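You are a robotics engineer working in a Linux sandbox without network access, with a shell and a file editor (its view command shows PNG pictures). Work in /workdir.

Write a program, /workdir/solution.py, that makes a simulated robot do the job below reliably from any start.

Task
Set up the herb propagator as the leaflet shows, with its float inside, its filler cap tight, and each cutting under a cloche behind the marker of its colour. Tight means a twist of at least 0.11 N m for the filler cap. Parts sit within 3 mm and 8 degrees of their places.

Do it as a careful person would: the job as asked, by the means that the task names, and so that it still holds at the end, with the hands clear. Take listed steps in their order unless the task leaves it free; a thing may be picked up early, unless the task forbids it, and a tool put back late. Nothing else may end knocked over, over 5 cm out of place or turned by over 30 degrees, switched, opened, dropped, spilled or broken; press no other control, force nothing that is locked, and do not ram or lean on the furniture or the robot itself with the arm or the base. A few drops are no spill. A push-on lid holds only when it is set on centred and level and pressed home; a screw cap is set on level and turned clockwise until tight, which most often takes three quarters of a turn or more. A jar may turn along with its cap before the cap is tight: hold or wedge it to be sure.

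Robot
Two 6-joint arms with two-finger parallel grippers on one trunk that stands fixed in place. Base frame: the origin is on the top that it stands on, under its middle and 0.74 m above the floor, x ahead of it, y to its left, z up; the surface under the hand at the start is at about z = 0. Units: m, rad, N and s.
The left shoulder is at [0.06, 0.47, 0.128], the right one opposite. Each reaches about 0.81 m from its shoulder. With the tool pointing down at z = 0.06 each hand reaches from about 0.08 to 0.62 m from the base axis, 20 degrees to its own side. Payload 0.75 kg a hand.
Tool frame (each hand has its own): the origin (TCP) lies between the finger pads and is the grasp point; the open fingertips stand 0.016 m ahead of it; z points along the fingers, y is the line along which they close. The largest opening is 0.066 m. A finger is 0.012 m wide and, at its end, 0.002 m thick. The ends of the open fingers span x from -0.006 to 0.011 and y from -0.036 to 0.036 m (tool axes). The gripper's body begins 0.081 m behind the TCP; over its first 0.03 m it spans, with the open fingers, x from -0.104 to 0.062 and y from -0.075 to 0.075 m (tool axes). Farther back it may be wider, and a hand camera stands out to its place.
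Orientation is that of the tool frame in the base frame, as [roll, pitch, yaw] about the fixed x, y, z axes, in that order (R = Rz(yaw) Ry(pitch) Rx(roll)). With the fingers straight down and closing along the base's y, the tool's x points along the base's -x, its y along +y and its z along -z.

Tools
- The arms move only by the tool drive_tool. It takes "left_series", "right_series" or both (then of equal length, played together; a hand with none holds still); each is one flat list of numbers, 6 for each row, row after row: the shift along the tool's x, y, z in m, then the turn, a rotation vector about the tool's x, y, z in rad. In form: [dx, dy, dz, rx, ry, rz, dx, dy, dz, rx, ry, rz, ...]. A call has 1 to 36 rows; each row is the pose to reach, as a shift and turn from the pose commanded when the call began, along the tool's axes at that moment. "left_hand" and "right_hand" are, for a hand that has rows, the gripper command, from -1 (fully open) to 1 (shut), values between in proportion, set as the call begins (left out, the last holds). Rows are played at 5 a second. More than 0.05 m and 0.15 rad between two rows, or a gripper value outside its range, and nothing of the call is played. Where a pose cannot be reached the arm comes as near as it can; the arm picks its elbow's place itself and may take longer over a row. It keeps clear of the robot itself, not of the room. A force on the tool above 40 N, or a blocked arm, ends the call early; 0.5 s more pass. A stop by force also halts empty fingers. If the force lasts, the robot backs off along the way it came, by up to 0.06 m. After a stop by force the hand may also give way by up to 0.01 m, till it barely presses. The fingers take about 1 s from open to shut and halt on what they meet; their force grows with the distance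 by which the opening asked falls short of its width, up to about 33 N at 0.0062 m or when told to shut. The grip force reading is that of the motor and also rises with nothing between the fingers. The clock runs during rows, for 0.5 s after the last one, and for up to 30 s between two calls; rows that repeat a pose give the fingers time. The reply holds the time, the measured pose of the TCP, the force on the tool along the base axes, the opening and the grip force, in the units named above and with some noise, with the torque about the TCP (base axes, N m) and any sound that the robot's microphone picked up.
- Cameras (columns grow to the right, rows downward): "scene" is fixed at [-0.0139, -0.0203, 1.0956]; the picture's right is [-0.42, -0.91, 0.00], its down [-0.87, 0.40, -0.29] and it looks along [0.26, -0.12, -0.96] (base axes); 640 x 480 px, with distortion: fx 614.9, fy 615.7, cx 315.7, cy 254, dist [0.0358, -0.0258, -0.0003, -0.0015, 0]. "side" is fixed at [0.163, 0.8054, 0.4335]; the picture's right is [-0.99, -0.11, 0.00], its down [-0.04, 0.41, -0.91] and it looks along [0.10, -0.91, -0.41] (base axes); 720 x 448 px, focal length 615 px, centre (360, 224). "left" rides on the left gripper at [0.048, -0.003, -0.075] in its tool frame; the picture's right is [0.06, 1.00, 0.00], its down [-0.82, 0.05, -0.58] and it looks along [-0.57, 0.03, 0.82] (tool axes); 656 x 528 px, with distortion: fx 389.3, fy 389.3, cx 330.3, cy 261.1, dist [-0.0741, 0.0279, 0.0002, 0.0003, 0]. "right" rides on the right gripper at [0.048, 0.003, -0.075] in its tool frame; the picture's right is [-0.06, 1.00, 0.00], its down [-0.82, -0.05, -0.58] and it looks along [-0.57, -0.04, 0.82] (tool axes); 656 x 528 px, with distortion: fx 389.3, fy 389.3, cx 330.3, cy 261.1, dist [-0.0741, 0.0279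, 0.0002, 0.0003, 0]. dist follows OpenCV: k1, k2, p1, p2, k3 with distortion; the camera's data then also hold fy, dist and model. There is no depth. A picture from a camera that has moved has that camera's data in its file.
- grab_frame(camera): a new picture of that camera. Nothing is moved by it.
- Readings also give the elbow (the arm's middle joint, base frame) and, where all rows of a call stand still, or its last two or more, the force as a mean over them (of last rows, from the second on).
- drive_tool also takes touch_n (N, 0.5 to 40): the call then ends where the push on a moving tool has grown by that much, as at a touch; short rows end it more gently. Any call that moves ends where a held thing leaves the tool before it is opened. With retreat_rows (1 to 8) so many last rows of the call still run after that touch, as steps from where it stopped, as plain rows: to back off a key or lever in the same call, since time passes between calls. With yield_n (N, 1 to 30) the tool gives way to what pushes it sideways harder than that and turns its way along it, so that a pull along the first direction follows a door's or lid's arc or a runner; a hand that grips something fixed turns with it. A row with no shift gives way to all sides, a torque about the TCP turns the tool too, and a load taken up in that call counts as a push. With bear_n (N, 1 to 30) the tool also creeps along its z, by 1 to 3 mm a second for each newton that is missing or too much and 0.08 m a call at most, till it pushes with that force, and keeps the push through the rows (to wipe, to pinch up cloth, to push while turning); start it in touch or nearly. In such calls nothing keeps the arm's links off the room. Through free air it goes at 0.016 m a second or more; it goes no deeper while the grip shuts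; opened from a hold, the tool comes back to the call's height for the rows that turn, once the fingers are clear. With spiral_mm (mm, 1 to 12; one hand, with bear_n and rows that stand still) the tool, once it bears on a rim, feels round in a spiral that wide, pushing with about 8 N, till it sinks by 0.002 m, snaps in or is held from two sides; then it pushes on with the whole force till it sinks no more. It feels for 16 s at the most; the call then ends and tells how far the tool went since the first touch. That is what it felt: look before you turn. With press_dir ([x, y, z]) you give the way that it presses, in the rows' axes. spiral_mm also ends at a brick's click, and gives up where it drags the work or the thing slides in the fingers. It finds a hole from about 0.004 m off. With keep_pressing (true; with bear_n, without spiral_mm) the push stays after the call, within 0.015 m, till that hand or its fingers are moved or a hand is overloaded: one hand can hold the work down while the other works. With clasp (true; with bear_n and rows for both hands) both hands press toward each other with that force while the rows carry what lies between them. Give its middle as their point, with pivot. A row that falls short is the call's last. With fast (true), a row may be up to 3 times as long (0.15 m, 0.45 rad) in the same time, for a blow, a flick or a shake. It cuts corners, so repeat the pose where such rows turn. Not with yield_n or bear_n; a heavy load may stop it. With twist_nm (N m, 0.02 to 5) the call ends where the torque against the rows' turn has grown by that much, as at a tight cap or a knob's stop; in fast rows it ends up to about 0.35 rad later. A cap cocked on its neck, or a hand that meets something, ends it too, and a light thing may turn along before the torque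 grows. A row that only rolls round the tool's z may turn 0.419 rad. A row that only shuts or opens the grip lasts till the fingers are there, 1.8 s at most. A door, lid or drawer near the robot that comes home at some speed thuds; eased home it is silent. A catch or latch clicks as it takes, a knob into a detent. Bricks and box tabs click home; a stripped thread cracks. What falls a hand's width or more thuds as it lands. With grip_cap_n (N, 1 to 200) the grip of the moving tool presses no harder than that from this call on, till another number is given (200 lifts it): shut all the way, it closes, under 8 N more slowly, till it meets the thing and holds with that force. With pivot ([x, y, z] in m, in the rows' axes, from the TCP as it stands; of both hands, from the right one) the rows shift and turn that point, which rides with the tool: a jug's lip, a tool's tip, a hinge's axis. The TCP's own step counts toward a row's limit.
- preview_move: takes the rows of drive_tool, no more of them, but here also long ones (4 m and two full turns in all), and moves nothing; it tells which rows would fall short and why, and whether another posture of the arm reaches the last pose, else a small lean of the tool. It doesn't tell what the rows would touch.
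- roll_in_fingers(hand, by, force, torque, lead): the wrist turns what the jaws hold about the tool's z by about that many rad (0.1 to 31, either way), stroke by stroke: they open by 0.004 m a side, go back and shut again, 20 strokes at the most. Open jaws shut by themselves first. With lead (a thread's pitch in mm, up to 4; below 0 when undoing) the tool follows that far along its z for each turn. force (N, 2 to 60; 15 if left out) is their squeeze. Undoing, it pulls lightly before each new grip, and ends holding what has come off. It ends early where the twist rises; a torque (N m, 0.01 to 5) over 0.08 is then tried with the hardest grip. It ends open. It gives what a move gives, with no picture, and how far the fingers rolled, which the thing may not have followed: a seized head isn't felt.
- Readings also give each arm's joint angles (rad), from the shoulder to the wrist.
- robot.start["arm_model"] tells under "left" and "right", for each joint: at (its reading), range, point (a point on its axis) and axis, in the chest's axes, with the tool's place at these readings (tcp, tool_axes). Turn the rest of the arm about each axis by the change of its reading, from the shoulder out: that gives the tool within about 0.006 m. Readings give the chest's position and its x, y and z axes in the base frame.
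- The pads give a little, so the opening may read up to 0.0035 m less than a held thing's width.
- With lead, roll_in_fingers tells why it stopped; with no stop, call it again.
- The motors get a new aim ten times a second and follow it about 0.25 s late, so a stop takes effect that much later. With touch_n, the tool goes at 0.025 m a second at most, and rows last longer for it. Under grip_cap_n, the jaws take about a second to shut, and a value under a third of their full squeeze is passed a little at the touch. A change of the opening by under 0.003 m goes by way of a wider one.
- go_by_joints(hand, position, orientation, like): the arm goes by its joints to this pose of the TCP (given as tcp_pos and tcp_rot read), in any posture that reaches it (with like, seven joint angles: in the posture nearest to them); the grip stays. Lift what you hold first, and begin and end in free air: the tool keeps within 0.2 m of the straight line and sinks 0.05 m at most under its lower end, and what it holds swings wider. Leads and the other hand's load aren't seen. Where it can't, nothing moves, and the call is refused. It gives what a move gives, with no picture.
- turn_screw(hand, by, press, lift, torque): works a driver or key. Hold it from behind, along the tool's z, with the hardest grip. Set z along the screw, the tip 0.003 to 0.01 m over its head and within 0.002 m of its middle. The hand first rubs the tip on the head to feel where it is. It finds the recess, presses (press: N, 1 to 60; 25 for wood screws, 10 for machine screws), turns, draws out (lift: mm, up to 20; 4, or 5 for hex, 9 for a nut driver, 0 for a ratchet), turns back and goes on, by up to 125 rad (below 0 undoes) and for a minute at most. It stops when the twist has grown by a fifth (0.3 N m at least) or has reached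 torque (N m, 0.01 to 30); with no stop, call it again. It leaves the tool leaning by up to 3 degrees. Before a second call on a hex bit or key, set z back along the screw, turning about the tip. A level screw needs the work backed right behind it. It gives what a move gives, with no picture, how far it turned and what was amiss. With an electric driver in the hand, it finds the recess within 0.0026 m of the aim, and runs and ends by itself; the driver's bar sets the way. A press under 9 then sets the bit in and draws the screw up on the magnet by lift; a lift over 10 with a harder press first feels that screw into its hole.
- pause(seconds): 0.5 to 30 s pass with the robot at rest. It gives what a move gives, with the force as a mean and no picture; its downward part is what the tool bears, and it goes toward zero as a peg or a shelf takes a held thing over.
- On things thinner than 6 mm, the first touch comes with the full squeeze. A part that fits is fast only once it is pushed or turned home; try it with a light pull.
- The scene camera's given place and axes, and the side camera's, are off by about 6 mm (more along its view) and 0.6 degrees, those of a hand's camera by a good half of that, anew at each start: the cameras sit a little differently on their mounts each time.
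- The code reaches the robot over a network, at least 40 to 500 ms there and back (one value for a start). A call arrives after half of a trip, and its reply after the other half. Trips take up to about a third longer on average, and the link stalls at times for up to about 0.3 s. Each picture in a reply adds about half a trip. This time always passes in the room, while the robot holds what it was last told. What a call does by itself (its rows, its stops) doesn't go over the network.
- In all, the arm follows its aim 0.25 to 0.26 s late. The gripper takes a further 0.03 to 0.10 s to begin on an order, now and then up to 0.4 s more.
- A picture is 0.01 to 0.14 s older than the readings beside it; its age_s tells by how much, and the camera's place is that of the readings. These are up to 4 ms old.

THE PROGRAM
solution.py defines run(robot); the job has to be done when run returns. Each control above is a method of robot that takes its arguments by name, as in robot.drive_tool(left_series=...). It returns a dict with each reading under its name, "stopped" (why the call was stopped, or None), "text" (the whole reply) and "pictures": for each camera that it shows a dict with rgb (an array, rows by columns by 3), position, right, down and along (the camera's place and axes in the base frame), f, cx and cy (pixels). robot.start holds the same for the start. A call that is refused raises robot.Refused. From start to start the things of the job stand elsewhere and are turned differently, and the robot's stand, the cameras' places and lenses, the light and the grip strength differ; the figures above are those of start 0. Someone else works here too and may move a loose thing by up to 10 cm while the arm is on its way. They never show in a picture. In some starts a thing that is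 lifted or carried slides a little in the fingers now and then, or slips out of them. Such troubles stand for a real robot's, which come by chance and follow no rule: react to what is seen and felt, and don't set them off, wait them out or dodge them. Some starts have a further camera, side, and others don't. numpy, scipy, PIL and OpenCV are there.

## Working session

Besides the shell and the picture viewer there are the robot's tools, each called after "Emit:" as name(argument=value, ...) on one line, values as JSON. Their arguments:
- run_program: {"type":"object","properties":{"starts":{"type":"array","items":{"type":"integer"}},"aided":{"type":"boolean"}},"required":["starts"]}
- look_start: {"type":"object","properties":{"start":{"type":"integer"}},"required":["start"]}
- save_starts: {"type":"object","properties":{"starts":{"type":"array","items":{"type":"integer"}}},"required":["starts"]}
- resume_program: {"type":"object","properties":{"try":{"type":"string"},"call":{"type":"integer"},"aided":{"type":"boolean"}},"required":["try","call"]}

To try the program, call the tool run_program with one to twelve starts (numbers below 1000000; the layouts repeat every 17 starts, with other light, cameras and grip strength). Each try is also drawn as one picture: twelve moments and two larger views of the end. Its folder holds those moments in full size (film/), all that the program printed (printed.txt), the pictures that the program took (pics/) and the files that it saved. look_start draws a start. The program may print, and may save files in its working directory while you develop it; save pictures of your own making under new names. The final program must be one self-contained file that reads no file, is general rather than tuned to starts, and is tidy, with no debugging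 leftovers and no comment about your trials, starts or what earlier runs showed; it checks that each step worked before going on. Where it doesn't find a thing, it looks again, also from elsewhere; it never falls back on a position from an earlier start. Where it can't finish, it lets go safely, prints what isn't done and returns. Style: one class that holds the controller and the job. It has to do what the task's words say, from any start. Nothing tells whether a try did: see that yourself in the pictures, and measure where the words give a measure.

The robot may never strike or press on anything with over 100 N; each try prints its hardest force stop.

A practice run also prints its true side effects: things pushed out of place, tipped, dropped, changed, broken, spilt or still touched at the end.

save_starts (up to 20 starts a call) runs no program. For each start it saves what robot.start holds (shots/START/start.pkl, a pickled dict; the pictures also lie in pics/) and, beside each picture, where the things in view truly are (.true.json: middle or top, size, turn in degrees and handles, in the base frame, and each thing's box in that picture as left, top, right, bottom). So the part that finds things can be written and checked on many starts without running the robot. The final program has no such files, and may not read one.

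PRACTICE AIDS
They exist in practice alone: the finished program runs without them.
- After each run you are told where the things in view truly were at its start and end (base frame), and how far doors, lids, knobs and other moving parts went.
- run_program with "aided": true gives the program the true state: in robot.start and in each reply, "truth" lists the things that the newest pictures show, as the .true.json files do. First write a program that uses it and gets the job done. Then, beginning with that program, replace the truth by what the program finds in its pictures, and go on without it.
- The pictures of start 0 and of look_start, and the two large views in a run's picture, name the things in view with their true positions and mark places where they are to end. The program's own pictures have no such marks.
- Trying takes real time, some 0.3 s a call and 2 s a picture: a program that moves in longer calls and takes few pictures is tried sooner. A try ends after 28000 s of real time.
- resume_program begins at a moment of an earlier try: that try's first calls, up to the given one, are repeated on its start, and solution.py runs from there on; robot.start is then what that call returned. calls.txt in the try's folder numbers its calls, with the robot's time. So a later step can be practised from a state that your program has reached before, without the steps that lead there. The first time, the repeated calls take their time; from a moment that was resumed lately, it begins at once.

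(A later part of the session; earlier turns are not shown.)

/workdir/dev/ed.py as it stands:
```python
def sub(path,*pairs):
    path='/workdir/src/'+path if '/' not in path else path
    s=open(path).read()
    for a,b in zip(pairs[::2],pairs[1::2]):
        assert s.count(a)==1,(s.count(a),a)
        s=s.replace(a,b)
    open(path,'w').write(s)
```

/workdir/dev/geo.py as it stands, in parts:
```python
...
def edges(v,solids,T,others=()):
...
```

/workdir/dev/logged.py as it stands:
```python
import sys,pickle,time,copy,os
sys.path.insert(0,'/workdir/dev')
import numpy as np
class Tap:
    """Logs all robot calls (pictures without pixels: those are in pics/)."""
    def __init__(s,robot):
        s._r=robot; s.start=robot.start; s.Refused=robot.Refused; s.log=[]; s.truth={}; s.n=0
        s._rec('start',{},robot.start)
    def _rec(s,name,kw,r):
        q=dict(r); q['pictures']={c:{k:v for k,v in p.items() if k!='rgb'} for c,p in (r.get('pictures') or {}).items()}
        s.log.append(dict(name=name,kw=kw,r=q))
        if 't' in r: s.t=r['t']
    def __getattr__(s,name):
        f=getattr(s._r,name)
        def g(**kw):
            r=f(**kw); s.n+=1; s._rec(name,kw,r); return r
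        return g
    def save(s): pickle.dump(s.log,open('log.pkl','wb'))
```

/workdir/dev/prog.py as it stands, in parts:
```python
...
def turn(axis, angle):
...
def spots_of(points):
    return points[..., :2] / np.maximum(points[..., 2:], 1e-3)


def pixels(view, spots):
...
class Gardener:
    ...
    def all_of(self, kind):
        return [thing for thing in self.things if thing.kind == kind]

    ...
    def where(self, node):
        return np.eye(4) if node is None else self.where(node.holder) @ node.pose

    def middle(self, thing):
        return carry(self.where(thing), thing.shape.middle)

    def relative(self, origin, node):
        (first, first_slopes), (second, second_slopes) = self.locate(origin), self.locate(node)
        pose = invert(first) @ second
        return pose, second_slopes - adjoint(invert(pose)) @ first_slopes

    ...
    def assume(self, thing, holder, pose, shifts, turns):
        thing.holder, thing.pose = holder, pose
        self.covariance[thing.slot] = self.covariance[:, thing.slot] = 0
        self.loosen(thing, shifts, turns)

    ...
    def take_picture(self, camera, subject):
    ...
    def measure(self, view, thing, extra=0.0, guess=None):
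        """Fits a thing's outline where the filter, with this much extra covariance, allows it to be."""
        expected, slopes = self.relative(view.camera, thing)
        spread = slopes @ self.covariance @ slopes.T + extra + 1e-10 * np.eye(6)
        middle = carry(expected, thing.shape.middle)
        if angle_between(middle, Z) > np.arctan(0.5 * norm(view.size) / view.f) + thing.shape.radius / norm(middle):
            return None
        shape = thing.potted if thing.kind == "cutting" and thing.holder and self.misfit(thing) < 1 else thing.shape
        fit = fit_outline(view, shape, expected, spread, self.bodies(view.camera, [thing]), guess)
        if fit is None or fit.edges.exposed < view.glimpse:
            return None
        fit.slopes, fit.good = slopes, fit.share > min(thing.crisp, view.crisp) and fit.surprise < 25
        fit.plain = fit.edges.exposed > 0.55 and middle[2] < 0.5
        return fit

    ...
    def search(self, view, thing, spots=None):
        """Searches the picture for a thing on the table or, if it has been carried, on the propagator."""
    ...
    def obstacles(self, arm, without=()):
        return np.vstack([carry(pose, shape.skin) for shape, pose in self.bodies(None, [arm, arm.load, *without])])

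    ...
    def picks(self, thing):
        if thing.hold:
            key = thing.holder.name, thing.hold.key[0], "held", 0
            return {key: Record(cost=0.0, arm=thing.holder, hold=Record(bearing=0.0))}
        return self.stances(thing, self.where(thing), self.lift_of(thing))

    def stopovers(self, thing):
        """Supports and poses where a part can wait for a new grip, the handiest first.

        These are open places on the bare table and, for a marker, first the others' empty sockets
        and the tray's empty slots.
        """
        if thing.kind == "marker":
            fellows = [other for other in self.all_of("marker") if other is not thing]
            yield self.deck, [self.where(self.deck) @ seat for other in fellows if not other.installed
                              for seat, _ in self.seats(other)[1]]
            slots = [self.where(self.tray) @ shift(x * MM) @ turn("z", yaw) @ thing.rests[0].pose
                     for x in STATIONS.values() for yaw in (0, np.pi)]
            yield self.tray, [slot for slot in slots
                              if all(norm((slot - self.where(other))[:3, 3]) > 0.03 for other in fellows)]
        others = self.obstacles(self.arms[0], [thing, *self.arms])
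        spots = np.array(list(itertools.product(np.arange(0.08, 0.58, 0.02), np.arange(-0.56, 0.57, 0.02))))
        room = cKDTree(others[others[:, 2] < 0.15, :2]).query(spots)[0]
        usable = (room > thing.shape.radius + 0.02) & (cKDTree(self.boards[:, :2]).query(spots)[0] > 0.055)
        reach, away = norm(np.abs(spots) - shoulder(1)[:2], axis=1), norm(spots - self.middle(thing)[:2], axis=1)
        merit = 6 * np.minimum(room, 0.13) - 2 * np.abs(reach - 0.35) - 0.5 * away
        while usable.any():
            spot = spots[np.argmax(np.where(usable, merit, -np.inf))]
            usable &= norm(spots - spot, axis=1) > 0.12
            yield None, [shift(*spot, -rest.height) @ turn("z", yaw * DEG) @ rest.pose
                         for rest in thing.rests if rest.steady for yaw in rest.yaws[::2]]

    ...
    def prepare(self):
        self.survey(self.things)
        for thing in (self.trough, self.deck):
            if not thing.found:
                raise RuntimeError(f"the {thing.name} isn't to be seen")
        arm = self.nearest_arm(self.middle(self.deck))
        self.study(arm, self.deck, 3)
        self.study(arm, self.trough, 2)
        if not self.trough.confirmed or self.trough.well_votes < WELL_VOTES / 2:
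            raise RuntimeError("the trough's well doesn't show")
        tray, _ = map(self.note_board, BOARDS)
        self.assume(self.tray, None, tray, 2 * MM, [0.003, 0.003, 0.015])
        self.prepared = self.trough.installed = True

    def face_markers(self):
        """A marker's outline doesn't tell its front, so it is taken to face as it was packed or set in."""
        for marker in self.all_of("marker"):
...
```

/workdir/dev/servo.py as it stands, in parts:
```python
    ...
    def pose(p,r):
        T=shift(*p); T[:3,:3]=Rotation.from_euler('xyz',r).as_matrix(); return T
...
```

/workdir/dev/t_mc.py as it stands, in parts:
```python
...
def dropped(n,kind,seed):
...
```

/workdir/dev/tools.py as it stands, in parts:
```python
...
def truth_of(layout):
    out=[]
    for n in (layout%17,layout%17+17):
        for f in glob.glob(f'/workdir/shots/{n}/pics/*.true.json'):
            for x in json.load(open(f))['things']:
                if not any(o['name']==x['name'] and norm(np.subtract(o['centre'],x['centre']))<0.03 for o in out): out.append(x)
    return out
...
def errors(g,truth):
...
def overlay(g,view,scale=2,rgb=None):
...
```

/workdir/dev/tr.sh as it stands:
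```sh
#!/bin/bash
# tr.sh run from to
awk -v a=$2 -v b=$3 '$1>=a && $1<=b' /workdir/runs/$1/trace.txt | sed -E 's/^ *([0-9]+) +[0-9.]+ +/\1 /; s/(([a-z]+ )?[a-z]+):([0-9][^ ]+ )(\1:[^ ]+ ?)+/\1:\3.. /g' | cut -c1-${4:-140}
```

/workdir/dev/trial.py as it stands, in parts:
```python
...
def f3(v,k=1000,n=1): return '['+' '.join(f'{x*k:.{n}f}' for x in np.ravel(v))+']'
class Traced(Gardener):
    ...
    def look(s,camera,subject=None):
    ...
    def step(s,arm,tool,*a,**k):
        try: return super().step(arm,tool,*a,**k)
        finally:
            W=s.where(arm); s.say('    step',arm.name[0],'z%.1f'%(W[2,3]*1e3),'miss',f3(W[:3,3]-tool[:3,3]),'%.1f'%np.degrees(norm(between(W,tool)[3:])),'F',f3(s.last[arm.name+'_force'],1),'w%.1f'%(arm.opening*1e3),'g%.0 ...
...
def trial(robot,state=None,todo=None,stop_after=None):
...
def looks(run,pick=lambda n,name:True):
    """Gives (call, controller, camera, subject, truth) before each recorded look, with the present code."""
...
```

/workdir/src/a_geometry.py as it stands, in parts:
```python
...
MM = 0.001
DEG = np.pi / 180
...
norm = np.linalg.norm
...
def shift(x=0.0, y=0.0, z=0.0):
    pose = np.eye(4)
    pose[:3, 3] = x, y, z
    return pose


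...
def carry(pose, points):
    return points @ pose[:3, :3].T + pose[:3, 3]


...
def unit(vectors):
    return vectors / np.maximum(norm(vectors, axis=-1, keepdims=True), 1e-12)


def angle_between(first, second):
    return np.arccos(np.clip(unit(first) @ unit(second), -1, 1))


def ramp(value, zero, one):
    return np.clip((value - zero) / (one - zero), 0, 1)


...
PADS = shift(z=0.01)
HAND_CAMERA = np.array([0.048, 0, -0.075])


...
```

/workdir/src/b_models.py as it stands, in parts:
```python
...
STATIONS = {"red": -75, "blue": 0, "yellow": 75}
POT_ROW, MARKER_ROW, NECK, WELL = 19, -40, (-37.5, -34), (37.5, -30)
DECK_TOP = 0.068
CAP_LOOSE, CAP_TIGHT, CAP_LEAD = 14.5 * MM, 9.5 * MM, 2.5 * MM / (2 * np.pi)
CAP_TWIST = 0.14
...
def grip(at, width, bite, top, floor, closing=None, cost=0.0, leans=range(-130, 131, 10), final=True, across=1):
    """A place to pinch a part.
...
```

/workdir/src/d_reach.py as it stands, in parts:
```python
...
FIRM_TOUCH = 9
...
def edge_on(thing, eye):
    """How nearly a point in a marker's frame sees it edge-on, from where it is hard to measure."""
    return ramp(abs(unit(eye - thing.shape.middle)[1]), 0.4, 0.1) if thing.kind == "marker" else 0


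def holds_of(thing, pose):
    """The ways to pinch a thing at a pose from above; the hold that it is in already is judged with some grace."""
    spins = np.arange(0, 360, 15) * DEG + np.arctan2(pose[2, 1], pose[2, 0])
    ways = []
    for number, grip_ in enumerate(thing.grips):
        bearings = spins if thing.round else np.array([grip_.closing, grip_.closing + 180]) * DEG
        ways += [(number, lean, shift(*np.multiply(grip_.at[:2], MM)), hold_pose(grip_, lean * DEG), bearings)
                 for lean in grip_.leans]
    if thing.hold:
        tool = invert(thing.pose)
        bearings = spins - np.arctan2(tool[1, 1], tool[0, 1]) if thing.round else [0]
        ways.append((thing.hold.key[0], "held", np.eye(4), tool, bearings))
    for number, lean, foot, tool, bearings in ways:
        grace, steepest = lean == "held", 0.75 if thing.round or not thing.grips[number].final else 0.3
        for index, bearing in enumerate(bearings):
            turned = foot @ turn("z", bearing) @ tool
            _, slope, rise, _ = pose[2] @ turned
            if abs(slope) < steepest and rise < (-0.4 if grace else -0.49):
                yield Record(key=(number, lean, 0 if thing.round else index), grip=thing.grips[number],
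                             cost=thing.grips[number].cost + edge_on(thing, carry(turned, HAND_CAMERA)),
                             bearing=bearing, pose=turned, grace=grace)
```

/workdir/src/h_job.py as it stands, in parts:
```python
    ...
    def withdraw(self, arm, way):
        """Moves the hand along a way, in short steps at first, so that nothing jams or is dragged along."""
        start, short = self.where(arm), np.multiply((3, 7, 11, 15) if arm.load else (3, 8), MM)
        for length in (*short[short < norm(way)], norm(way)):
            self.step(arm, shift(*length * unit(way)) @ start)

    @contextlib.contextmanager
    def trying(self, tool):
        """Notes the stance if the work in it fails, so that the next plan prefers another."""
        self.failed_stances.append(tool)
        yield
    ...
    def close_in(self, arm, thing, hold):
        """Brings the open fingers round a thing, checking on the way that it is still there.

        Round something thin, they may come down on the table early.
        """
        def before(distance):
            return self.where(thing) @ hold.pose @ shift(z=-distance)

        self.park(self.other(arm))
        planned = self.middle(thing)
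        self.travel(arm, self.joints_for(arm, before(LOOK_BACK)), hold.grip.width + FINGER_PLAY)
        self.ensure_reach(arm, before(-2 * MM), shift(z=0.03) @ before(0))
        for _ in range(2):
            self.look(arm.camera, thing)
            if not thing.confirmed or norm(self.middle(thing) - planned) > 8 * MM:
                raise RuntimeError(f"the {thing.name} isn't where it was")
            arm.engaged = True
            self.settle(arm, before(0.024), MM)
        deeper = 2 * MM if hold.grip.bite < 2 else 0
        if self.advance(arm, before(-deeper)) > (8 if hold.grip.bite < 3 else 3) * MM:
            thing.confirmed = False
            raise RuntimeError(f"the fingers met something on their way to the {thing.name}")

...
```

View /workdir/tmp/m.png

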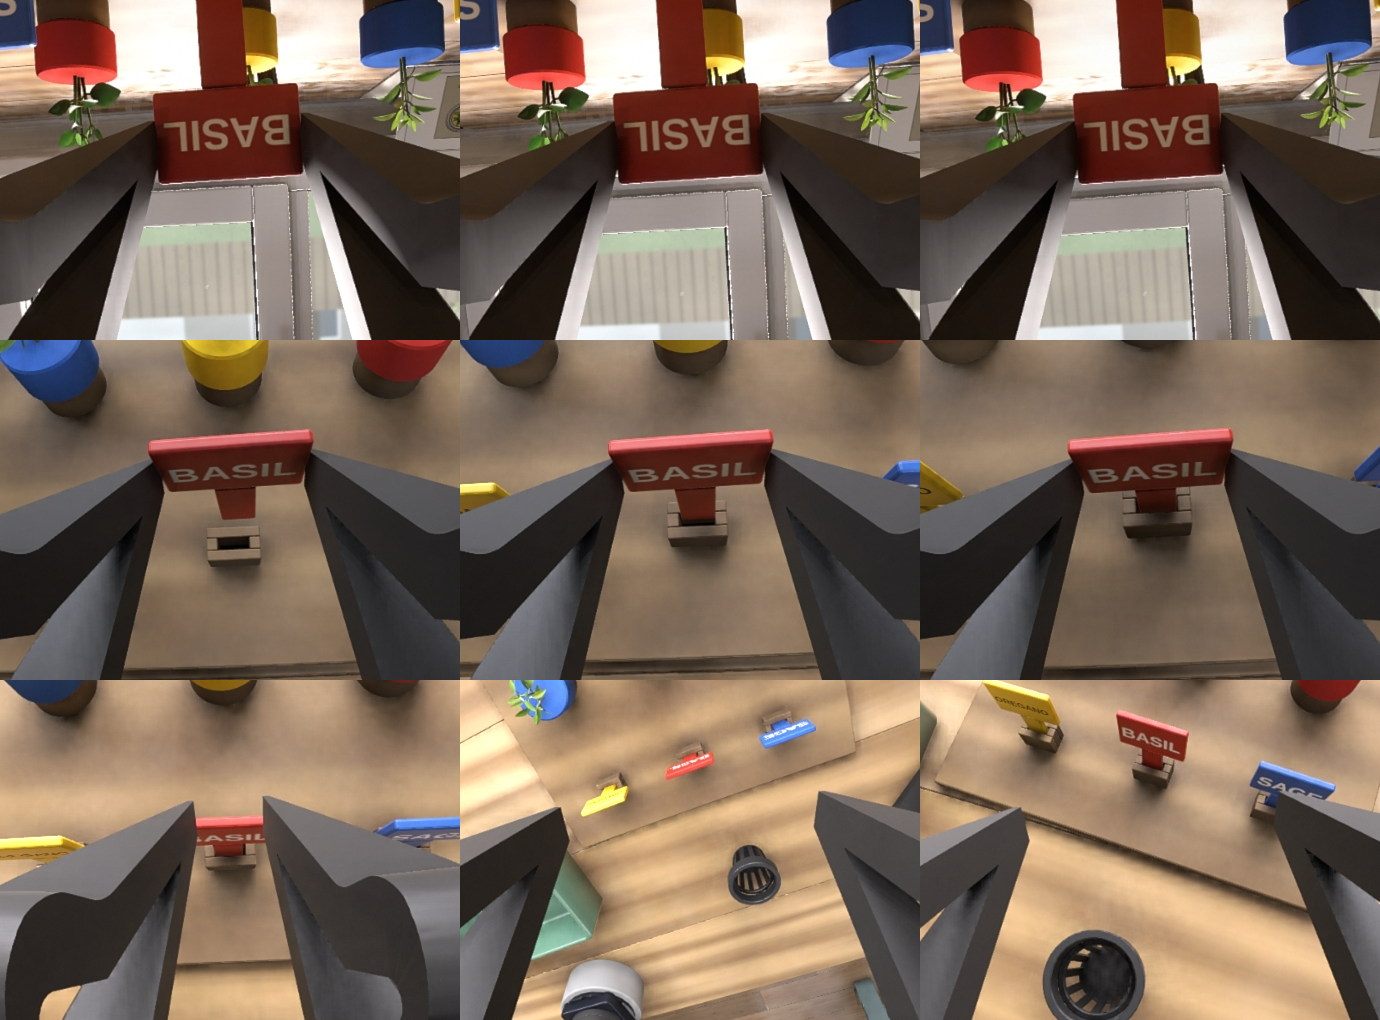

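```bash
cd /workdir/dev; python - <<'EOF'
from ed import sub
sub('h_job.py','''        """Moves the hand along a way, in short steps at first, so that nothing jams or is dragged along."""
''','''        """Moves the hand along a way, in short steps at first, so that nothing jams or is dragged along.

        A load that catches is eased back and led a little away from what stands beside it.
        """
''','''            self.step(arm, shift(*length * unit(way)) @ start)
''','''            self.step(arm, shift(*length * unit(way)) @ start)
            if arm.load and arm.force[2] < -FIRM_TOUCH:
                away = self.where(arm.load)[:3, 3] - self.obstacles(arm)
                start = shift(*5 * MM * unit(ramp(norm(away, axis=1), 0.04, 0) @ away[:, :2])) @ start
                self.step(arm, shift(*(length - 4 * MM) * unit(way)) @ start)
''',
'''        planned = self.middle(thing)
''','''        middle, axis = self.middle(thing), self.where(thing)[:3, 2]
''',
'''            if not thing.confirmed or norm(self.middle(thing) - planned) > 8 * MM:
''','''            thing.confirmed &= angle_between(axis, self.where(thing)[:3, 2]) < 20 * DEG
            if not thing.confirmed or norm(self.middle(thing) - middle) > 8 * MM:
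''')
sub('a_geometry.py','''HAND_CAMERA = np.array([0.048, 0, -0.075])
''','''HAND_CAMERA, HAND_CAMERA_AXIS = np.array([[0.048, 0, -0.075], [-0.57, 0, 0.82]])
''')
sub('d_reach.py','''def holds_of(thing, pose):''','''def blindness(thing, pose, hold):
    """The cost of a hold in which the hand's camera sees little of a marker or of what is under it."""
    if thing.kind != "marker":
        return 0
    return edge_on(thing, carry(hold, HAND_CAMERA)) + 10 * ramp((pose[2] @ hold)[:3] @ HAND_CAMERA_AXIS, -0.35, -0.1)


def holds_of(thing, pose):''','''cost=thing.grips[number].cost + edge_on(thing, carry(turned, HAND_CAMERA)),''','''cost=thing.grips[number].cost + blindness(thing, pose, turned),''')
EOF
../build.sh; python lint.py; ls ../runs/049_start1014/state | sort -n | head -5 | tr '\n' ' '; cat > ../solution.py <<'EOF'
import sys; sys.path.insert(0,"/workdir/dev")
from trial import *
def run(robot):
    trial(robot,state="/workdir/runs/049_start1014/state/37.pkl",stop_after="deck")
EOF
(timeout 900 python t_mc.py marker 34 0 > ../tmp/mc.txt 2>&1 &)
```

```text
unused function run
unused function __init__
2.pkl 29.pkl 33.pkl 37.pkl 59.pkl 
```

Emit:
resume_program(try="049_start1014", call=37, aided=true)

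```text
start 1014: the program ran to its end; ended at 143 s after 48 calls; force stops 0; side effects: none; picture: runs/050_start1014/film.png
truly, at the start (base frame, m): stoneware trough middle [0.32, 0.04, 0.031], turned -84.0 degrees; level float middle [0.173, 0.414, 0.048], turned -86.0 degrees; pot deck middle [0.353, 0.34, 0.034], turned -86.0 degrees; net pot middle [0.094, -0.244, 0.021], turned 96.0 degrees; basil cutting middle [0.285, -0.32, 0.047], turned -90.0 degrees; basil marker middle [0.195, -0.24, 0.034], turned -90.0 degrees; cloche middle [0.189, 0.337, 0.051], turned 8.0 degrees; net pot middle [0.145, -0.036, 0.024], turned 139.0 degrees; sage cutting middle [0.285, -0.16, 0.047], turned -90.0 degrees; sage marker middle [0.195, -0.315, 0.034], turned -90.0 degrees; cloche middle [0.173, 0.248, 0.051], turned -86.0 degrees; net pot middle [0.277, -0.429, 0.021], turned -34.0 degrees; oregano cutting middle [0.285, -0.239, 0.047], turned -90.0 degrees; oregano marker middle [0.195, -0.165, 0.034], turned -90.0 degrees; cloche middle [0.261, 0.259, 0.051], turned -86.0 degrees; filler cap middle [0.233, 0.417, 0.016], turned -86.0 degrees
truly, at the end (base frame, m): stoneware trough middle [0.32, 0.04, 0.031], turned -84.0 degrees; level float middle [0.295, -0.001, 0.046], turned -86.0 degrees; pot deck middle [0.353, 0.34, 0.034], turned -86.0 degrees; net pot middle [0.094, -0.244, 0.021], turned 96.0 degrees; basil cutting middle [0.285, -0.32, 0.047], turned -90.0 degrees; basil marker middle [0.195, -0.24, 0.034], turned -90.0 degrees; cloche middle [0.189, 0.337, 0.051], turned 8.0 degrees; net pot middle [0.145, -0.036, 0.024], turned 139.0 degrees; sage cutting middle [0.285, -0.16, 0.047], turned -90.0 degrees; sage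 marker middle [0.195, -0.315, 0.034], turned -90.0 degrees; cloche middle [0.173, 0.248, 0.051], turned -86.0 degrees; net pot middle [0.277, -0.429, 0.021], turned -34.0 degrees; oregano cutting middle [0.285, -0.239, 0.047], turned -90.0 degrees; oregano marker middle [0.195, -0.165, 0.034], turned -90.0 degrees; cloche middle [0.261, 0.259, 0.051], turned -86.0 degrees; filler cap middle [0.233, 0.417, 0.016], turned -86.0 degrees
The propagator is set up.
GRADE deck 304.2/0, cap 98.4/0, pot 503.6/0, red cutting 740.7/0, cloche 190.7/0, red marker 662.1/0, pot 440.4/0, blue cutting 508.8/0, cloche 139.9/0, blue marker 663.2/0, pot 381.4/0, yellow cutting 513.9/0, cloche 118.5/0, yellow marker 445.4/0
time 142 calls 48 cpu 5
```

```bash
cd /workdir; dev/tr.sh 050_start1014 13 28 120; grep -A12 "PLAN yellow marker.*tray" runs/049_start147/trace.txt | grep -v "step r" | cut -c1-150 | tr -s ' ' | head -24; echo;  grep -B3 "TROUBLE the" runs/049_start167/trace.txt | cut -c1-150 | tr -s ' '; sleep 100; cat tmp/mc.txt | cut -c1-130
```

```text
13 step l z85.8 miss [1.1 -2.1 0.6] 0.5 F [3.6 -3.9 2.3] w17.8 g0
13 advance left 0.6
14 fingers 0.0 -> 6.4 g22
15 step l z87.7 miss [0.4 -0.3 0.3] 0.2 F [-0.3 -0.1 -2.2] w6.9 g22
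16 step l z91.5 miss [0.5 0.4 0.1] 0.2 F [-0.5 -1.1 -2.3] w6.9 g22
17 step l z93.8 miss [-0.5 0.7 -1.6] 0.2 F [-1.0 -0.2 -11.1] w7.0 g23
18 step l z92.7 miss [2.1 0.4 1.2] 0.3 F [-2.1 1.1 1.0] w6.9 g23
19 step l z100.1 miss [0.7 -0.3 0.7] 0.1 F [-0.1 0.1 -1.8] w6.9 g23
20 step l z114.7 miss [0.9 0.5 0.3] 0.6 F [0.1 -0.2 -1.8] w6.9 g23
21 look#15 left  float:0.97/s0/e0.42 chg[-0.2 -0.2 -0.1] tilt0.6 ERR[0.5 2.5 -1.5]1
22 travel l [300 4 135] w6.9
24 look#16 left  trough:0.92/s0/e0.20 float:0.92/s0/e0.32 chg[-0.1 0.0 -0.1] tilt0.2 ERR[1.4 3.6 -0.5]0
25 step l z112.6 miss [1.4 -0.7 1.2] 0.4 F [1.6 -0.5 0.9] w6.9 g22
26 step l z110.6 miss [0.8 0.4 -0.7] 0.3 F [4.2 -5.1 0.9] w6.9 g23
27 step l z111.3 miss [0.1 -0.2 -0.1] 0.3 F [3.6 -5.0 -0.6] w6.9 g22
28 look#17 left  trough:0.88/s1/e0.22 float:0.93/s0/e0.38 chg[-0.1 0.1 0.0] tilt0.3 ERR[1.9 2.9 -0.0]-1
 328 588.3 PLAN yellow marker right (3, 50, 0) tray
 329 591.6 travel r [348 -572 64] w48.1
 331 591.6 look#60 right yellow marker:0.23/s2/e1.00X yellow marker:0.18/s2/e1.00X yellow marker:0.16/s2/e1.00X yellow marker:0.09/s0/e1.00X yello
 331 591.6 TROUBLE the yellow marker isn't where it was
 331 591.6 == SNAP put the deck in cpu 162
 334 604.5 travel r [351 -526 269] w66.0
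 335 604.5 look#61 right 
 336 615.7 travel r [425 -594 144] w66.0
 337 615.7 look#62 right yellow marker:0.80/s1/e1.00 yellow marker:0.80/s1/e1.00 yellow marker:0.71/s2/e1.00 yellow marker:0.77/s5/e1.00 yellow ma
 337 615.7 PLAN yellow marker right (3, 50, 0) tray
 338 628.5 travel r [347 -568 61] w48.9
 340 628.5 look#63 right yellow marker:0.21/s0/e1.00X yellow marker:0.28/s4/e1.00X yellow marker:0.21/s3/e1.00X yellow marker:0.11/s0/e1.00X yello
 340 628.5 TROUBLE the yellow marker isn't where it was
 340 628.5 == SNAP put the deck in cpu 186
 343 644.6 travel r [268 -485 232] w65.5
 344 644.6 look#64 right 
 345 653.8 travel r [419 -550 150] w65.5
 346 653.8 look#65 right yellow marker:0.76/s0/e1.00 yellow marker:0.75/s0/e1.00 yellow marker:0.56/s1/e1.00 yellow marker:0.72/s5/e1.00 yellow ma
 346 653.8 == SNAP put the deck in cpu 201
 348 664.7 PLAN cloche left (0, 50, 0) None
 349 671.4 travel r [301 -556 250] w65.5
 350 676.4 travel l [134 217 137] w25.4

 92 164.6 look#25 right trough:0.69/s2/e0.77 chg[0.0 -0.1 -0.0] tilt0.0 ERR[-0.6 -1.5 0.4]0
 93 172.5 travel r [182 -229 108] w48.0
 95 172.5 look#26 right red marker:0.41/s1/e0.61X red marker:0.57/s6/e0.60 red marker:0.09/s2/e0.80X red marker:0.56/s6/e0.65 red marker:0.45/s6/
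 95 172.5 TROUBLE the red marker isn't where it was
--
 158 300.8 look#36 right red marker:0.21/s0/e0.99X red marker:0.22/s1/e0.97X red marker:0.22/s4/e0.99X red marker:0.18/s0/e1.00X red marker:0.19/s
 159 318.7 travel r [223 -228 98] w27.2
 161 318.7 look#37 right red marker:0.31/s2/e0.77X red marker:0.29/s2/e0.75X red marker:0.28/s3/e0.74X red marker:0.03/s0/e0.39X red marker:0.02/s
 161 318.7 TROUBLE the red marker has swung in the fingers
--
 314 564.0 advance left -0.6
 315 565.7 fingers 0.0 -> 0.3 g0
 316 566.9 fingers 26.0 -> 26.2 g0
 316 566.9 TROUBLE the fingers closed to 0.3 mm on the cloche
(0, 'marker', 0) rest1 [ 0.21 -0.24] axis-74 5s picks r3/90=7.3>table r3/60=2.7
(1, 'marker', 0) rest1 [ 0.16 -0.29] axis-169 1s picks r3/60=5.1
(2, 'marker', 0) rest1 [0.24 0.03] axis-117 1s picks r3/60=4.5
(3, 'marker', 0) rest1 [ 0.23 -0.18] axis148 1s picks r3/60=3.1
(4, 'marker', 0) rest1 [ 0.04 -0.15] axis-60 7s picks r3/50=7.3>tray r1/0=0.8
(5, 'marker', 0) rest1 [ 0.27 -0.07] axis106 5s picks r3/-120=6.5>table r3/60=2.7
(6, 'marker', 0) rest1 [ 0.29 -0.28] axis107 6s picks r3/-100=7.0>table l3/60=3.3
(7, 'marker', 0) rest1 [ 0.29 -0.18] axis-88 20s picks r4/-90=12.7>table r3/50=6.8>tray r1/0=0.7
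(8, 'marker', 0) rest1 [ 0.09 -0.28] axis-128 12s picks r2/100=8.0>table l3/60=4.7>deck l1/-10=0.6
(9, 'marker', 0) rest1 [ 0.26 -0.3 ] axis-134 16s picks r4/90=12.4>table r3/50=6.5>tray r1/-10=0.5
(10, 'marker', 0) rest1 [ 0.17 -0.15] axis29 9s picks r3/-120=8.4>table l3/60=3.8
(11, 'marker', 0) rest1 [ 0.22 -0.11] axis137 1s picks l3/60=2.8
(12, 'marker', 0) rest1 [0.09 0.13] axis132 1s picks l3/60=4.2
(13, 'marker', 0) rest1 [0.41 0.05] axis132 4s picks l3/90=6.8>table l3/60=2.7
(14, 'marker', 0) rest1 [ 0.02 -0.11] axis-11 18s picks r2/-80=10.2>table r3/50=6.6>tray r1/0=0.7
(15, 'marker', 0) rest1 [ 0.2  -0.21] axis-145 7s picks r3/80=6.4>table l3/60=3.3
(16, 'marker', 0) rest1 [ 0.12 -0.09] axis-121 8s picks r3/50=7.8>tray r1/0=0.9
(0, 'marker', 1) rest1 [ 0.2  -0.18] axis90 7s picks r2/110=6.8>table r3/60=2.7
(1, 'marker', 1) rest1 [ 0.18 -0.12] axis74 2s picks0 !!
(2, 'marker', 1) rest1 [ 0.38 -0.13] axis128 11s picks r3/50=9.4>tray r1/-30=1.0
(3, 'marker', 1) rest1 [ 0.31 -0.2 ] axis93 7s picks r2/120=7.4>table r3/60=2.7
(4, 'marker', 1) rest1 [ 0.23 -0.13] axis-108 13s picks r3/70=10.0>table l3/60=4.9
(5, 'marker', 1) rest1 [ 0.29 -0.13] axis116 1s picks r3/60=4.8
(6, 'marker', 1) rest1 [ 0.18 -0.26] axis84 7s picks r2/-90=7.4>table l3/60=3.3
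(7, 'marker', 1) rest1 [ 0.2  -0.25] axis-159 8s picks r3/50=7.2>tray r1/0=0.7
(8, 'marker', 1) rest1 [ 0.23 -0.22] axis40 6s picks r2/-80=7.1>table l3/60=2.7
(9, 'marker', 1) rest1 [ 0.42 -0.19] axis-152 5s picks r3/90=6.4>table r3/60=3.4
(10, 'marker', 1) rest1 [0.28 0.14] axis-107 5s picks l2/110=6.2>table l3/60=2.7
(11, 'marker', 1) rest1 [ 0.19 -0.08] axis91 6s picks l2/90=6.9>table l3/60=2.9
(12, 'marker', 1) rest1 [ 0.42 -0.19] axis-139 15s picks r3/90=9.3>table r3/60=6.3>deck r1/-10=0.6
(13, 'marker', 1) rest1 [ 0.31 -0.12] axis172 5s picks r3/-90=5.8>table l3/60=2.8
(14, 'marker', 1) rest1 [ 0.15 -0.21] axis75 10s picks l3/60=8.8>deck l1/-10=0.7
(15, 'marker', 1) rest1 [ 0.28 -0.18] axis-136 17s picks r3/80=10.7>table l3/60=6.5>deck r1/0=1.7
(16, 'marker', 1) rest1 [ 0.3  -0.09] axis125 14s picks r3/-120=10.1>table l3/60=5.5>deck l1/-20=0.5
```

```bash
cd /workdir/dev; cat > t_pre.py <<'EOF'
"""t_pre.py run:call ... -- the subject's expected outline before each look."""
from trial import *
ims=[]
for a in sys.argv[1:]:
    run,c=a.split(':')
    for n,g,cam,sub,T in looks(run,lambda n,name:n==int(c)):
        v=g.take_picture(cam,sub); im=overlay(g,v,1); p=pixels(v,spots_of(carry(g.relative(cam,sub)[0],sub.shape.middle))).astype(int)
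        lo=np.clip(p-170,0,v.size-340); ims.append(im[lo[1]:lo[1]+340,lo[0]:lo[0]+340].copy()); cv2.putText(ims[-1],a,(3,14),0,.5,(0,0,255),1)
        i=[t is sub for t in g.things].index(True); E=errors(g,T or []); print(a,i in E and (f3(E[i][0]),round(E[i][1])))
ims+= [ims[0]*0]*(-len(ims)%4)
cv2.imwrite('/workdir/tmp/m.png',np.vstack([np.hstack(ims[i:i+4]) for i in range(0,len(ims),4)]))
EOF
./tr.sh 049_start167 137 161 125 | grep -v "step r"; timeout 200 python t_pre.py 049_start147:331 049_start147:337 049_start147:340 049_start167:95 049_start167:158 049_start167:161 049_start169:103 049_start167:140; ./tr.sh 049_start167 296 316 150 | grep -v "step"; grep -B12 "TROUBLE the cloche\|TROUBLE the left" ../runs/049_start1009/trace.txt | grep -v "step" | cut -c1-140 | tr -s ' '
```

```text
137 PLAN red marker right (3, 40, 0) tray
138 travel r [366 -500 56] w48.2
140 look#34 right  red marker:0.55/s2/e1.00 .. chg[-0.2 -0.2 -0.4] tilt68.3 ERR[-1.1 -3.5 -1.0]-22
143 look#35 right  red marker:0.35/s1/e1.00X .. chg[-1.0 -1.2 1.0] tilt90.6 ERR[-1.9 -4.3 0.5]1
151 advance left 4.4
152 fingers 0.0 -> 37.1 g16
158 look#36 right  red marker:0.21/s0/e0.99X .. chg[-0.2 0.1 -0.0] tilt90.4 ERR[-2.8 -6.0 0.1]0
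159 travel r [223 -228 98] w27.2
161 look#37 right  red marker:0.31/s2/e0.77X .. chg[-1.4 -0.7 -0.6] tilt23.5 ERR[-3.6 -5.6 40.2]19
161 TROUBLE the red marker has swung in the fingers
161 == SNAP put the deck in cpu 120
049_start147:331 ('[1.8 -2.0 1.9]', 0)
049_start147:337 ('[2.1 -1.4 1.2]', 1)
049_start147:340 ('[2.4 -1.6 -0.3]', 1)
049_start167:95 ('[-1.1 -5.0 10.9]', 2)
049_start167:158 ('[-2.7 -6.1 0.1]', 0)
049_start167:161 ('[-2.1 -4.8 40.1]', -5)
049_start169:103 ('[-2.3 -0.6 10.3]', 3)
049_start167:140 ('[-1.1 -3.4 -0.5]', -1)
298 travel r [330 -156 150] w66.0
299 look#60 right  trough:0.48/s1/e0.18X yellow marker:1.00/s0/e0.50 chg[-0.3 -0.1 0.7] tilt1.5 ERR[-2.1 -3.2 -1.2]-1
299 == SNAP put the deck in cpu 193
301 PLAN cloche left (0, -50, 0) None
302 travel r [296 -556 251] w66.0
303 travel l [165 259 138] w26.3
305 look#61 left  trough:0.50/s0/e0.22X deck:0.92/s0/e0.35 cloche:0.16/s0/e0.48X .. chg[0.0 0.0 -0.0] tilt0.1 ERR[-21.8 -20.3 0.2]0
309 look#62 left  trough:0.11/s0/e0.15X cloche:0.10/s0/e0.49X .. chg[-0.0 -0.0 -0.0] tilt0.1 ERR[-21.8 -20.3 0.2]0
314 advance left -0.6
315 fingers 0.0 -> 0.3 g0
316 fingers 26.0 -> 26.2 g0
316 TROUBLE the fingers closed to 0.3 mm on the cloche
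316 == SNAP put the deck in cpu 197
 234 455.5 fingers 57.2 -> 56.2 g0
 238 461.2 travel r [92 -180 149] w66.3
 239 461.2 look#64 right trough:0.88/s1/e0.97 red marker:0.05/s0/e1.00X red marker:0.04/s0/e1.00X red marker:0.05/s0/e1.00X red marker:0
 239 461.2 == SNAP put the deck in cpu 181
 241 475.6 == SNAP put the deck in cpu 182
 243 478.4 PLAN cloche left (0, -50, 0) None
 244 484.9 travel r [306 -548 252] w66.3
 245 489.0 travel l [159 258 136] w26.2
 247 489.0 look#65 left trough:0.42/s1/e0.51X trough:0.67/s0/e0.50 deck:0.86/s2/e0.62 cloche:0.41/s0/e0.57X cloche:0.24/s5/e0.46X cloche
 247 489.0 TROUBLE the cloche isn't where it was
--
 265 518.9 advance left 0.2
 266 520.1 fingers 0.0 -> 15.5 g16
 272 523.9 look#71 left trough:0.84/s0/e0.38 cloche:0.80/s0/e0.61 chg[-0.3 0.1 -0.2] tilt0.7 ERR[-1.6 5.0 0.0]1
 273 526.5 ! drive_tool stopped in row 8 (left hand): the held thing left the tool; the commanded pose is now the measured one [] 
 275 528.0 TROUBLE the left arm's move was cut short (stopped in row 8 (left hand): the held thing left the tool)
```

View /workdir/tmp/m.png

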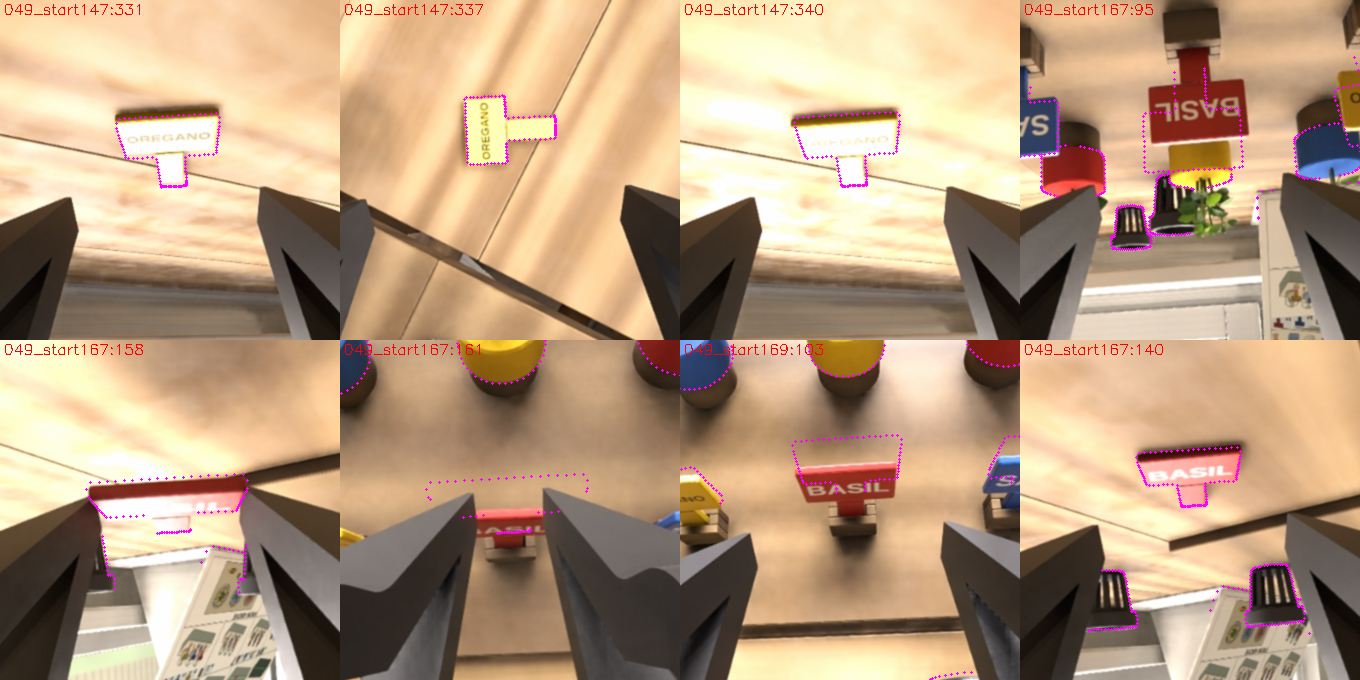

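```bash
cd /workdir; python - <<'EOF'
import glob,re,collections
D=collections.Counter()
for f in sorted(glob.glob('runs/04[0-6]_*/trace.txt')):
    st=0
    for l in open(f):
        if 'PLAN' in l and 'HELD' not in l: name=re.search(r'PLAN (.*?) (left|right)',l).group(1); st=1; lines=[]
        elif st and 'travel' in l: lines=[]
        elif st and 'look#' in l: lines.append(l)
        elif st and ('fingers 0.0' in l or 'TROUBLE' in l):
            st=0; k=name.split()[-1]; D[k]+=1; res=[]
            for x in lines:
                fits=re.findall(' '+name+r':([\d.]+)/s(\d+)/e([\d.]+)(X?)',x); chg=[float(v) for v in re.search(r'chg\[(.*?)\]',x).group(1).split()]
                res.append((any(not q[3] for q in fits),fits[:1],chg,re.search(r'ERR.*',x).group(0) if 'ERR' in x else ''))
            if any(not r[0] or max(map(abs,r[2]))>4 for r in res): print(f.split('/')[1],l.split()[0],name,'TROUBLE' in l,' | '.join(f'{int(r[0])} {"/".join(r[1][0]) if r[1] else None} {r[2]} {r[3]}' for r in res))
print(D)
EOF
```

```text
045_start170 477 yellow cutting False 0 None [-0.0, -0.0, 0.0] ERR[0.6 -1.2 0.9]0 | 0 None [-0.0, -0.0, 0.0] ERR[0.5 -1.3 1.0]0
045_start170 737 blue marker True 1 0.25/4/0.54/X [-0.3, 1.7, 0.4] ERR[3.1 -0.3 10.5]20 | 1 0.38/2/0.66/X [-5.3, -2.4, -8.7] ERR[0.6 -1.3 0.4]1
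045_start172 239 pot True 1 0.00/0/1.00/X [-58.5, -60.9, 0.6] ERR[-0.1 -1.8 -0.1]0
045_start173 862 blue marker False 1 0.49/0/0.54/ [3.7, 0.3, 1.6] ERR[3.6 -1.0 2.1]12 | 1 0.38/0/0.60/X [-4.1, -0.4, -1.3] ERR[-0.2 -1.4 -0.0]0
045_start175 549 pot True 1 0.18/1/0.90/X [-1.6, -1.8, -7.0] ERR[-6.2 -6.4 -1.9]0 | 1 0.85/1/1.00/ [0.4, -0.0, -0.9] ERR[-5.8 -6.4 -2.8]-0
045_start175 916 yellow cutting True 1 0.53/2/1.00/ [0.4, 0.1, 2.1] ERR[-6.3 -3.1 1.1]0 | 0 0.37/1/1.00/X [0.0, 0.0, 0.0] 
045_start175 1044 yellow cutting True 1 0.25/1/1.00/X [-0.3, -1.9, 0.1] ERR[-6.4 -2.5 -2.2]1 | 0 0.35/1/1.00/X [0.0, -0.0, 0.0] 
045_start185 769 cloche True 1 0.89/0/1.00/ [0.0, -0.7, 0.1] ERR[-0.6 0.3 -0.3]0 | 0 0.03/0/0.92/X [-0.0, 0.0, -0.0] 
046_start154 264 pot False 1 0.96/3/1.00/ [-2.1, 5.5, 1.1] ERR[-3.5 -0.6 0.9]2 | 1 1.00/0/1.00/ [0.0, -0.2, -0.0] ERR[-3.5 -0.8 0.9]1
046_start161 142 cap True 0 0.00/0/1.00/X [-0.0, 0.0, 0.0] 
046_start169 602 cloche True 1 0.76/0/1.00/ [-0.2, -0.4, 0.1] ERR[-3.9 -0.5 -1.0]0 | 1 0.04/0/0.94/X [57.4, -19.9, 0.9] ERR[-3.5 -0.4 -0.4]0
Counter({'cutting': 69, 'pot': 63, 'cloche': 59, 'marker': 58, 'float': 22, 'cap': 20, 'deck': 19})
```

```bash
cd /workdir/dev; cat hist.py | head -20; timeout 300 python - <<'EOF'
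from trial import *
for run,name,end in (('045_start170','blue marker',737),('045_start173','blue marker',862),('049_start167','red marker',95),('049_start169','red marker',103)):
    last=None; out=[]; prev=None
    for n,g,cam,sub,T in looks(run,lambda n,_:n<=end):
        i=[t.name for t in g.things].index(name); E=errors(g,truth_of(int(run.split('start')[1])))
        if i in E and (last is None or norm(E[i][0]-last)>.002): last=E[i][0]; out.append(f'{prev}:{f3(last,1000,0)}{E[i][1]:.0f}{"c" if g.things[i].confirmed else ""}')
        prev=f'{n}{cam.name[0]}'
    print(run,*out)
EOF
./tr.sh 045_start170 725 737 130 | grep -v step; ./tr.sh 045_start173 845 856 130 | grep -v step;  ./tr.sh 045_start170 462 472 130 | grep -v step
```

```text
"""hist.py run name [from to] -- when the true pose of a thing changed."""
from trial import *
run,name=sys.argv[1:3]; a,b=(map(int,sys.argv[3:5]) if len(sys.argv)>3 else (0,9999)); last=None
for n,e in enumerate(load_log(run)):
    T=e['r'].get('truth') if e['name']=='grab_frame' else None
    if T and a<=n<=b:
        T=T['things'] if isinstance(T,dict) else T
        for x in T:
            if NAMES.get(x['name'])==name:
                v=np.r_[np.array(x['centre'])*1e3,x['tilt'],x['yaw']]
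                if last is None or abs(v-last).max()>1.5: print(n,v.round(),end='; '); last=v
print()
045_start170 5s:[3 -11 -1]12 7r:[5 -10 -1]12 10l:[0 -8 -2]12 15r:[3 -5 -2]12 17r:[-0 -7 7]6c 19r:[-1 -3 9]5c 468r:[5 -3 10]5c 734r:[3 -0 11]20c
045_start173 5s:[2 -11 -1]5 7r:[-1 -7 -1]5 13r:[-1 -4 -1]5 23r:[-5 -3 0]0 25r:[0 -1 8]0c 76l:[0 -0 4]0c 625l:[-0 0 2]1c 853r:[4 -1 2]12c
049_start167 5s:[-1 -11 -0]1 11l:[-2 -8 -0]1 16r:[-4 -4 2]7c 18r:[-0 -2 8]6c 31l:[-1 -5 11]2c
049_start169 5s:[3 2 -0]0 7l:[2 -10 -0]0 11l:[0 -10 -0]0 13l:[-1 -8 -0]0 16r:[-3 -9 -0]0 20r:[-4 1 4]7c 22r:[-1 -0 6]4c 26r:[-3 -0 10]4c
727 look#134 right  deck:0.98/s0/e0.29 yellow marker:0.86/s1/e0.52 chg[0.3 -0.6 -0.4] tilt1.4 ERR[0.9 -0.6 -1.9]-2
728 travel r [359 -58 168] w66.0
729 look#135 right  deck:0.96/s0/e0.28 yellow marker:0.91/s0/e0.53 chg[0.1 0.1 0.3] tilt1.5 ERR[0.9 -0.5 -1.7]-2
729 VERIFY yellow marker True [75.4 -39.9 -1.0] rot [1.5 0.2 0.1]
729 == SNAP put the red marker in cpu 108
731 PLAN blue marker right (1, -10, 1) 0.5 seat [249 -417 44]
732 travel r [240 -427 128] w47.6
734 look#136 right  blue marker:0.25/s4/e0.54X .. chg[-0.3 1.7 0.4] tilt19.7 ERR[3.1 -0.3 10.5]20
737 look#137 right  blue marker:0.38/s2/e0.66X .. chg[-5.3 -2.4 -8.7] tilt0.6 ERR[0.6 -1.3 0.4]1
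737 TROUBLE Setback: the blue marker isn't where it was.
737 == SNAP put the red marker in cpu 116
846 look#164 right  deck:0.98/s0/e0.33 red marker:0.84/s0/e0.53 chg[0.3 0.2 -0.2] tilt0.3 ERR[-0.3 -0.8 -0.9]0
847 travel r [273 26 174] w66.0
848 look#165 right  deck:0.97/s0/e0.33 red marker:0.82/s0/e0.53 chg[0.1 -0.1 -0.2] tilt0.3 ERR[-0.2 -0.9 -1.1]0
848 VERIFY red marker True [-75.4 -39.9 -0.7] rot [-0.1 -0.1 0.4]
848 == SNAP put the blue marker in cpu 150
850 PLAN blue marker right (1, 0, 1) 0.7 seat [218 -411 35]
851 travel r [219 -412 118] w47.7
853 look#166 right  blue marker:0.49/s0/e0.54 .. chg[3.7 0.3 1.6] tilt11.7 ERR[3.6 -1.0 2.1]12
855 look#167 right  blue marker:0.38/s0/e0.60X .. chg[-4.1 -0.4 -1.3] tilt0.2 ERR[-0.2 -1.4 -0.0]0
462 travel r [262 -34 172] w65.9
463 look#92 right  deck:0.97/s1/e0.51 blue cutting:0.80/s1/e1.00 chg[0.1 -0.2 -0.4] tilt0.6 ERR[1.5 -1.5 -0.3]1
463 VERIFY blue cutting True [0.9 19.4 -14.2] rot [0.6 -0.4 10.8]
463 == SNAP put the yellow cutting in cpu 74
465 PLAN yellow cutting right (0, 40, 0) 3.5 seat [280 -301 27]
466 travel r [243 -260 71] w48.9
468 look#93 right  chg[-0.0 -0.0 0.0] tilt93.4 ERR[0.6 -1.2 0.9]0
471 look#94 right  chg[-0.0 -0.0 0.0] tilt93.4 ERR[0.5 -1.3 1.0]0
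```

```bash
cd /workdir/dev; python - <<'EOF'
from ed import sub
sub('g_plan.py','''            slots = [self.where(self.tray) @ shift(x * MM) @ turn("z", yaw) @ thing.rests[0].pose
                     for x in STATIONS.values() for yaw in (0, np.pi)]
            yield self.tray, [slot for slot in slots
''','''            yield self.tray, [slot @ turn("z", yaw) for slot in self.where(self.tray) @ SLOTS for yaw in (0, np.pi)
''')
sub('b_models.py','''DECK_TOP = 0.068
''','''SLOTS = [shift(x * MM, 0, 8 * MM) for x in STATIONS.values()]
DECK_TOP = 0.068
''')
sub('h_job.py','''        self.assume(self.tray, None, tray, 2 * MM, [0.003, 0.003, 0.015])
''','''        self.assume(self.tray, None, tray, 2 * MM, [0.003, 0.003, 0.015])
        for marker, slot in itertools.product(self.all_of("marker"), tray @ SLOTS):
            if marker.found and norm((marker.pose - slot)[:2, 3]) < 0.015 and marker.pose[2, 2] > 0.9:
                self.assume(marker, None, slot, [2.5 * MM, 2.5 * MM, MM], 0.04)
''')
sub('e_filter.py','''        fit.plain = fit.edges.exposed > 0.55 and middle[2] < 0.5
''','''        fit.plain = fit.edges.exposed > (0.3 if thing is view.subject and not thing.bulky else 0.55) and middle[2] < 0.5
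''')
EOF
../build.sh; python lint.py; grep -n -A8 "def looseness" prog.py; timeout 300 python - <<'EOF'
from t_mc import *
for a in [(10,'cap',0),(12,'cap',1),(13,'cap',1),(14,'cap',1),(10,'pot',1),(1,'marker',1)]:
    g,t,r=dropped(*a); p=g.middle(t); near=[]
    for o in g.things:
        if o is not t and o.found:
            S=carry(g.where(o),o.shape.skin); d=norm(S[:,:2]-p[:2],axis=1); k=d.argmin()
            if d[k]<.1: near.append((o.name,round(d[k]*1e3),round(np.degrees(np.arctan2(*(S[k]-p)[1::-1])))))
    n0=len(g.picks(t))
    if t.kind=='cap': t.grips=[grip((0,0,11),30,2.5,12,2.5,cost=1)]
    print(a,near,n0,len(g.picks(t)))
EOF
```

```text
unused function run
unused function __init__
802:def looseness(thing, pose, shifts, turns):
803-    """The covariance of a thing's pose that may shift along the room's axes and turn about its middle."""
804-    lever = adjoint(invert(pose) @ shift(*carry(pose, thing.shape.middle)))
805-    if thing.round:
806-        lever[5] = 0
807-    spreads = np.r_[np.broadcast_to(shifts, 3), np.broadcast_to(turns, 3)]
808-    return lever @ np.diag(spreads ** 2) @ lever.T + 1e-10 * np.eye(6)
809-
810-
(10, 'cap', 0) [('cloche', 27, 53), ('cloche', 22, -87), ('cloche', 70, -21)] 0 0
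(12, 'cap', 1) [('trough', 42, -90), ('deck', 42, -94), ('cloche', 37, 140), ('cloche', 35, 48)] 0 0
(13, 'cap', 1) [('trough', 83, -104), ('deck', 83, -105), ('cloche', 35, 140), ('cloche', 30, 52)] 0 2
(14, 'cap', 1) [('trough', 22, -120), ('deck', 20, -108), ('float', 91, -108), ('cloche', 35, 114), ('cloche', 60, 47)] 0 0
(10, 'pot', 1) [('trough', 41, -90), ('deck', 41, -94), ('float', 56, -86), ('cloche', 58, 138), ('cloche', 45, 74), ('cap', 91, -41)] 0 0
(1, 'marker', 1) [('trough', 43, 101), ('deck', 43, 98), ('float', 98, 50), ('pot', 100, 112), ('cloche', 95, 111), ('cap', 54, 91)] 0 0
```

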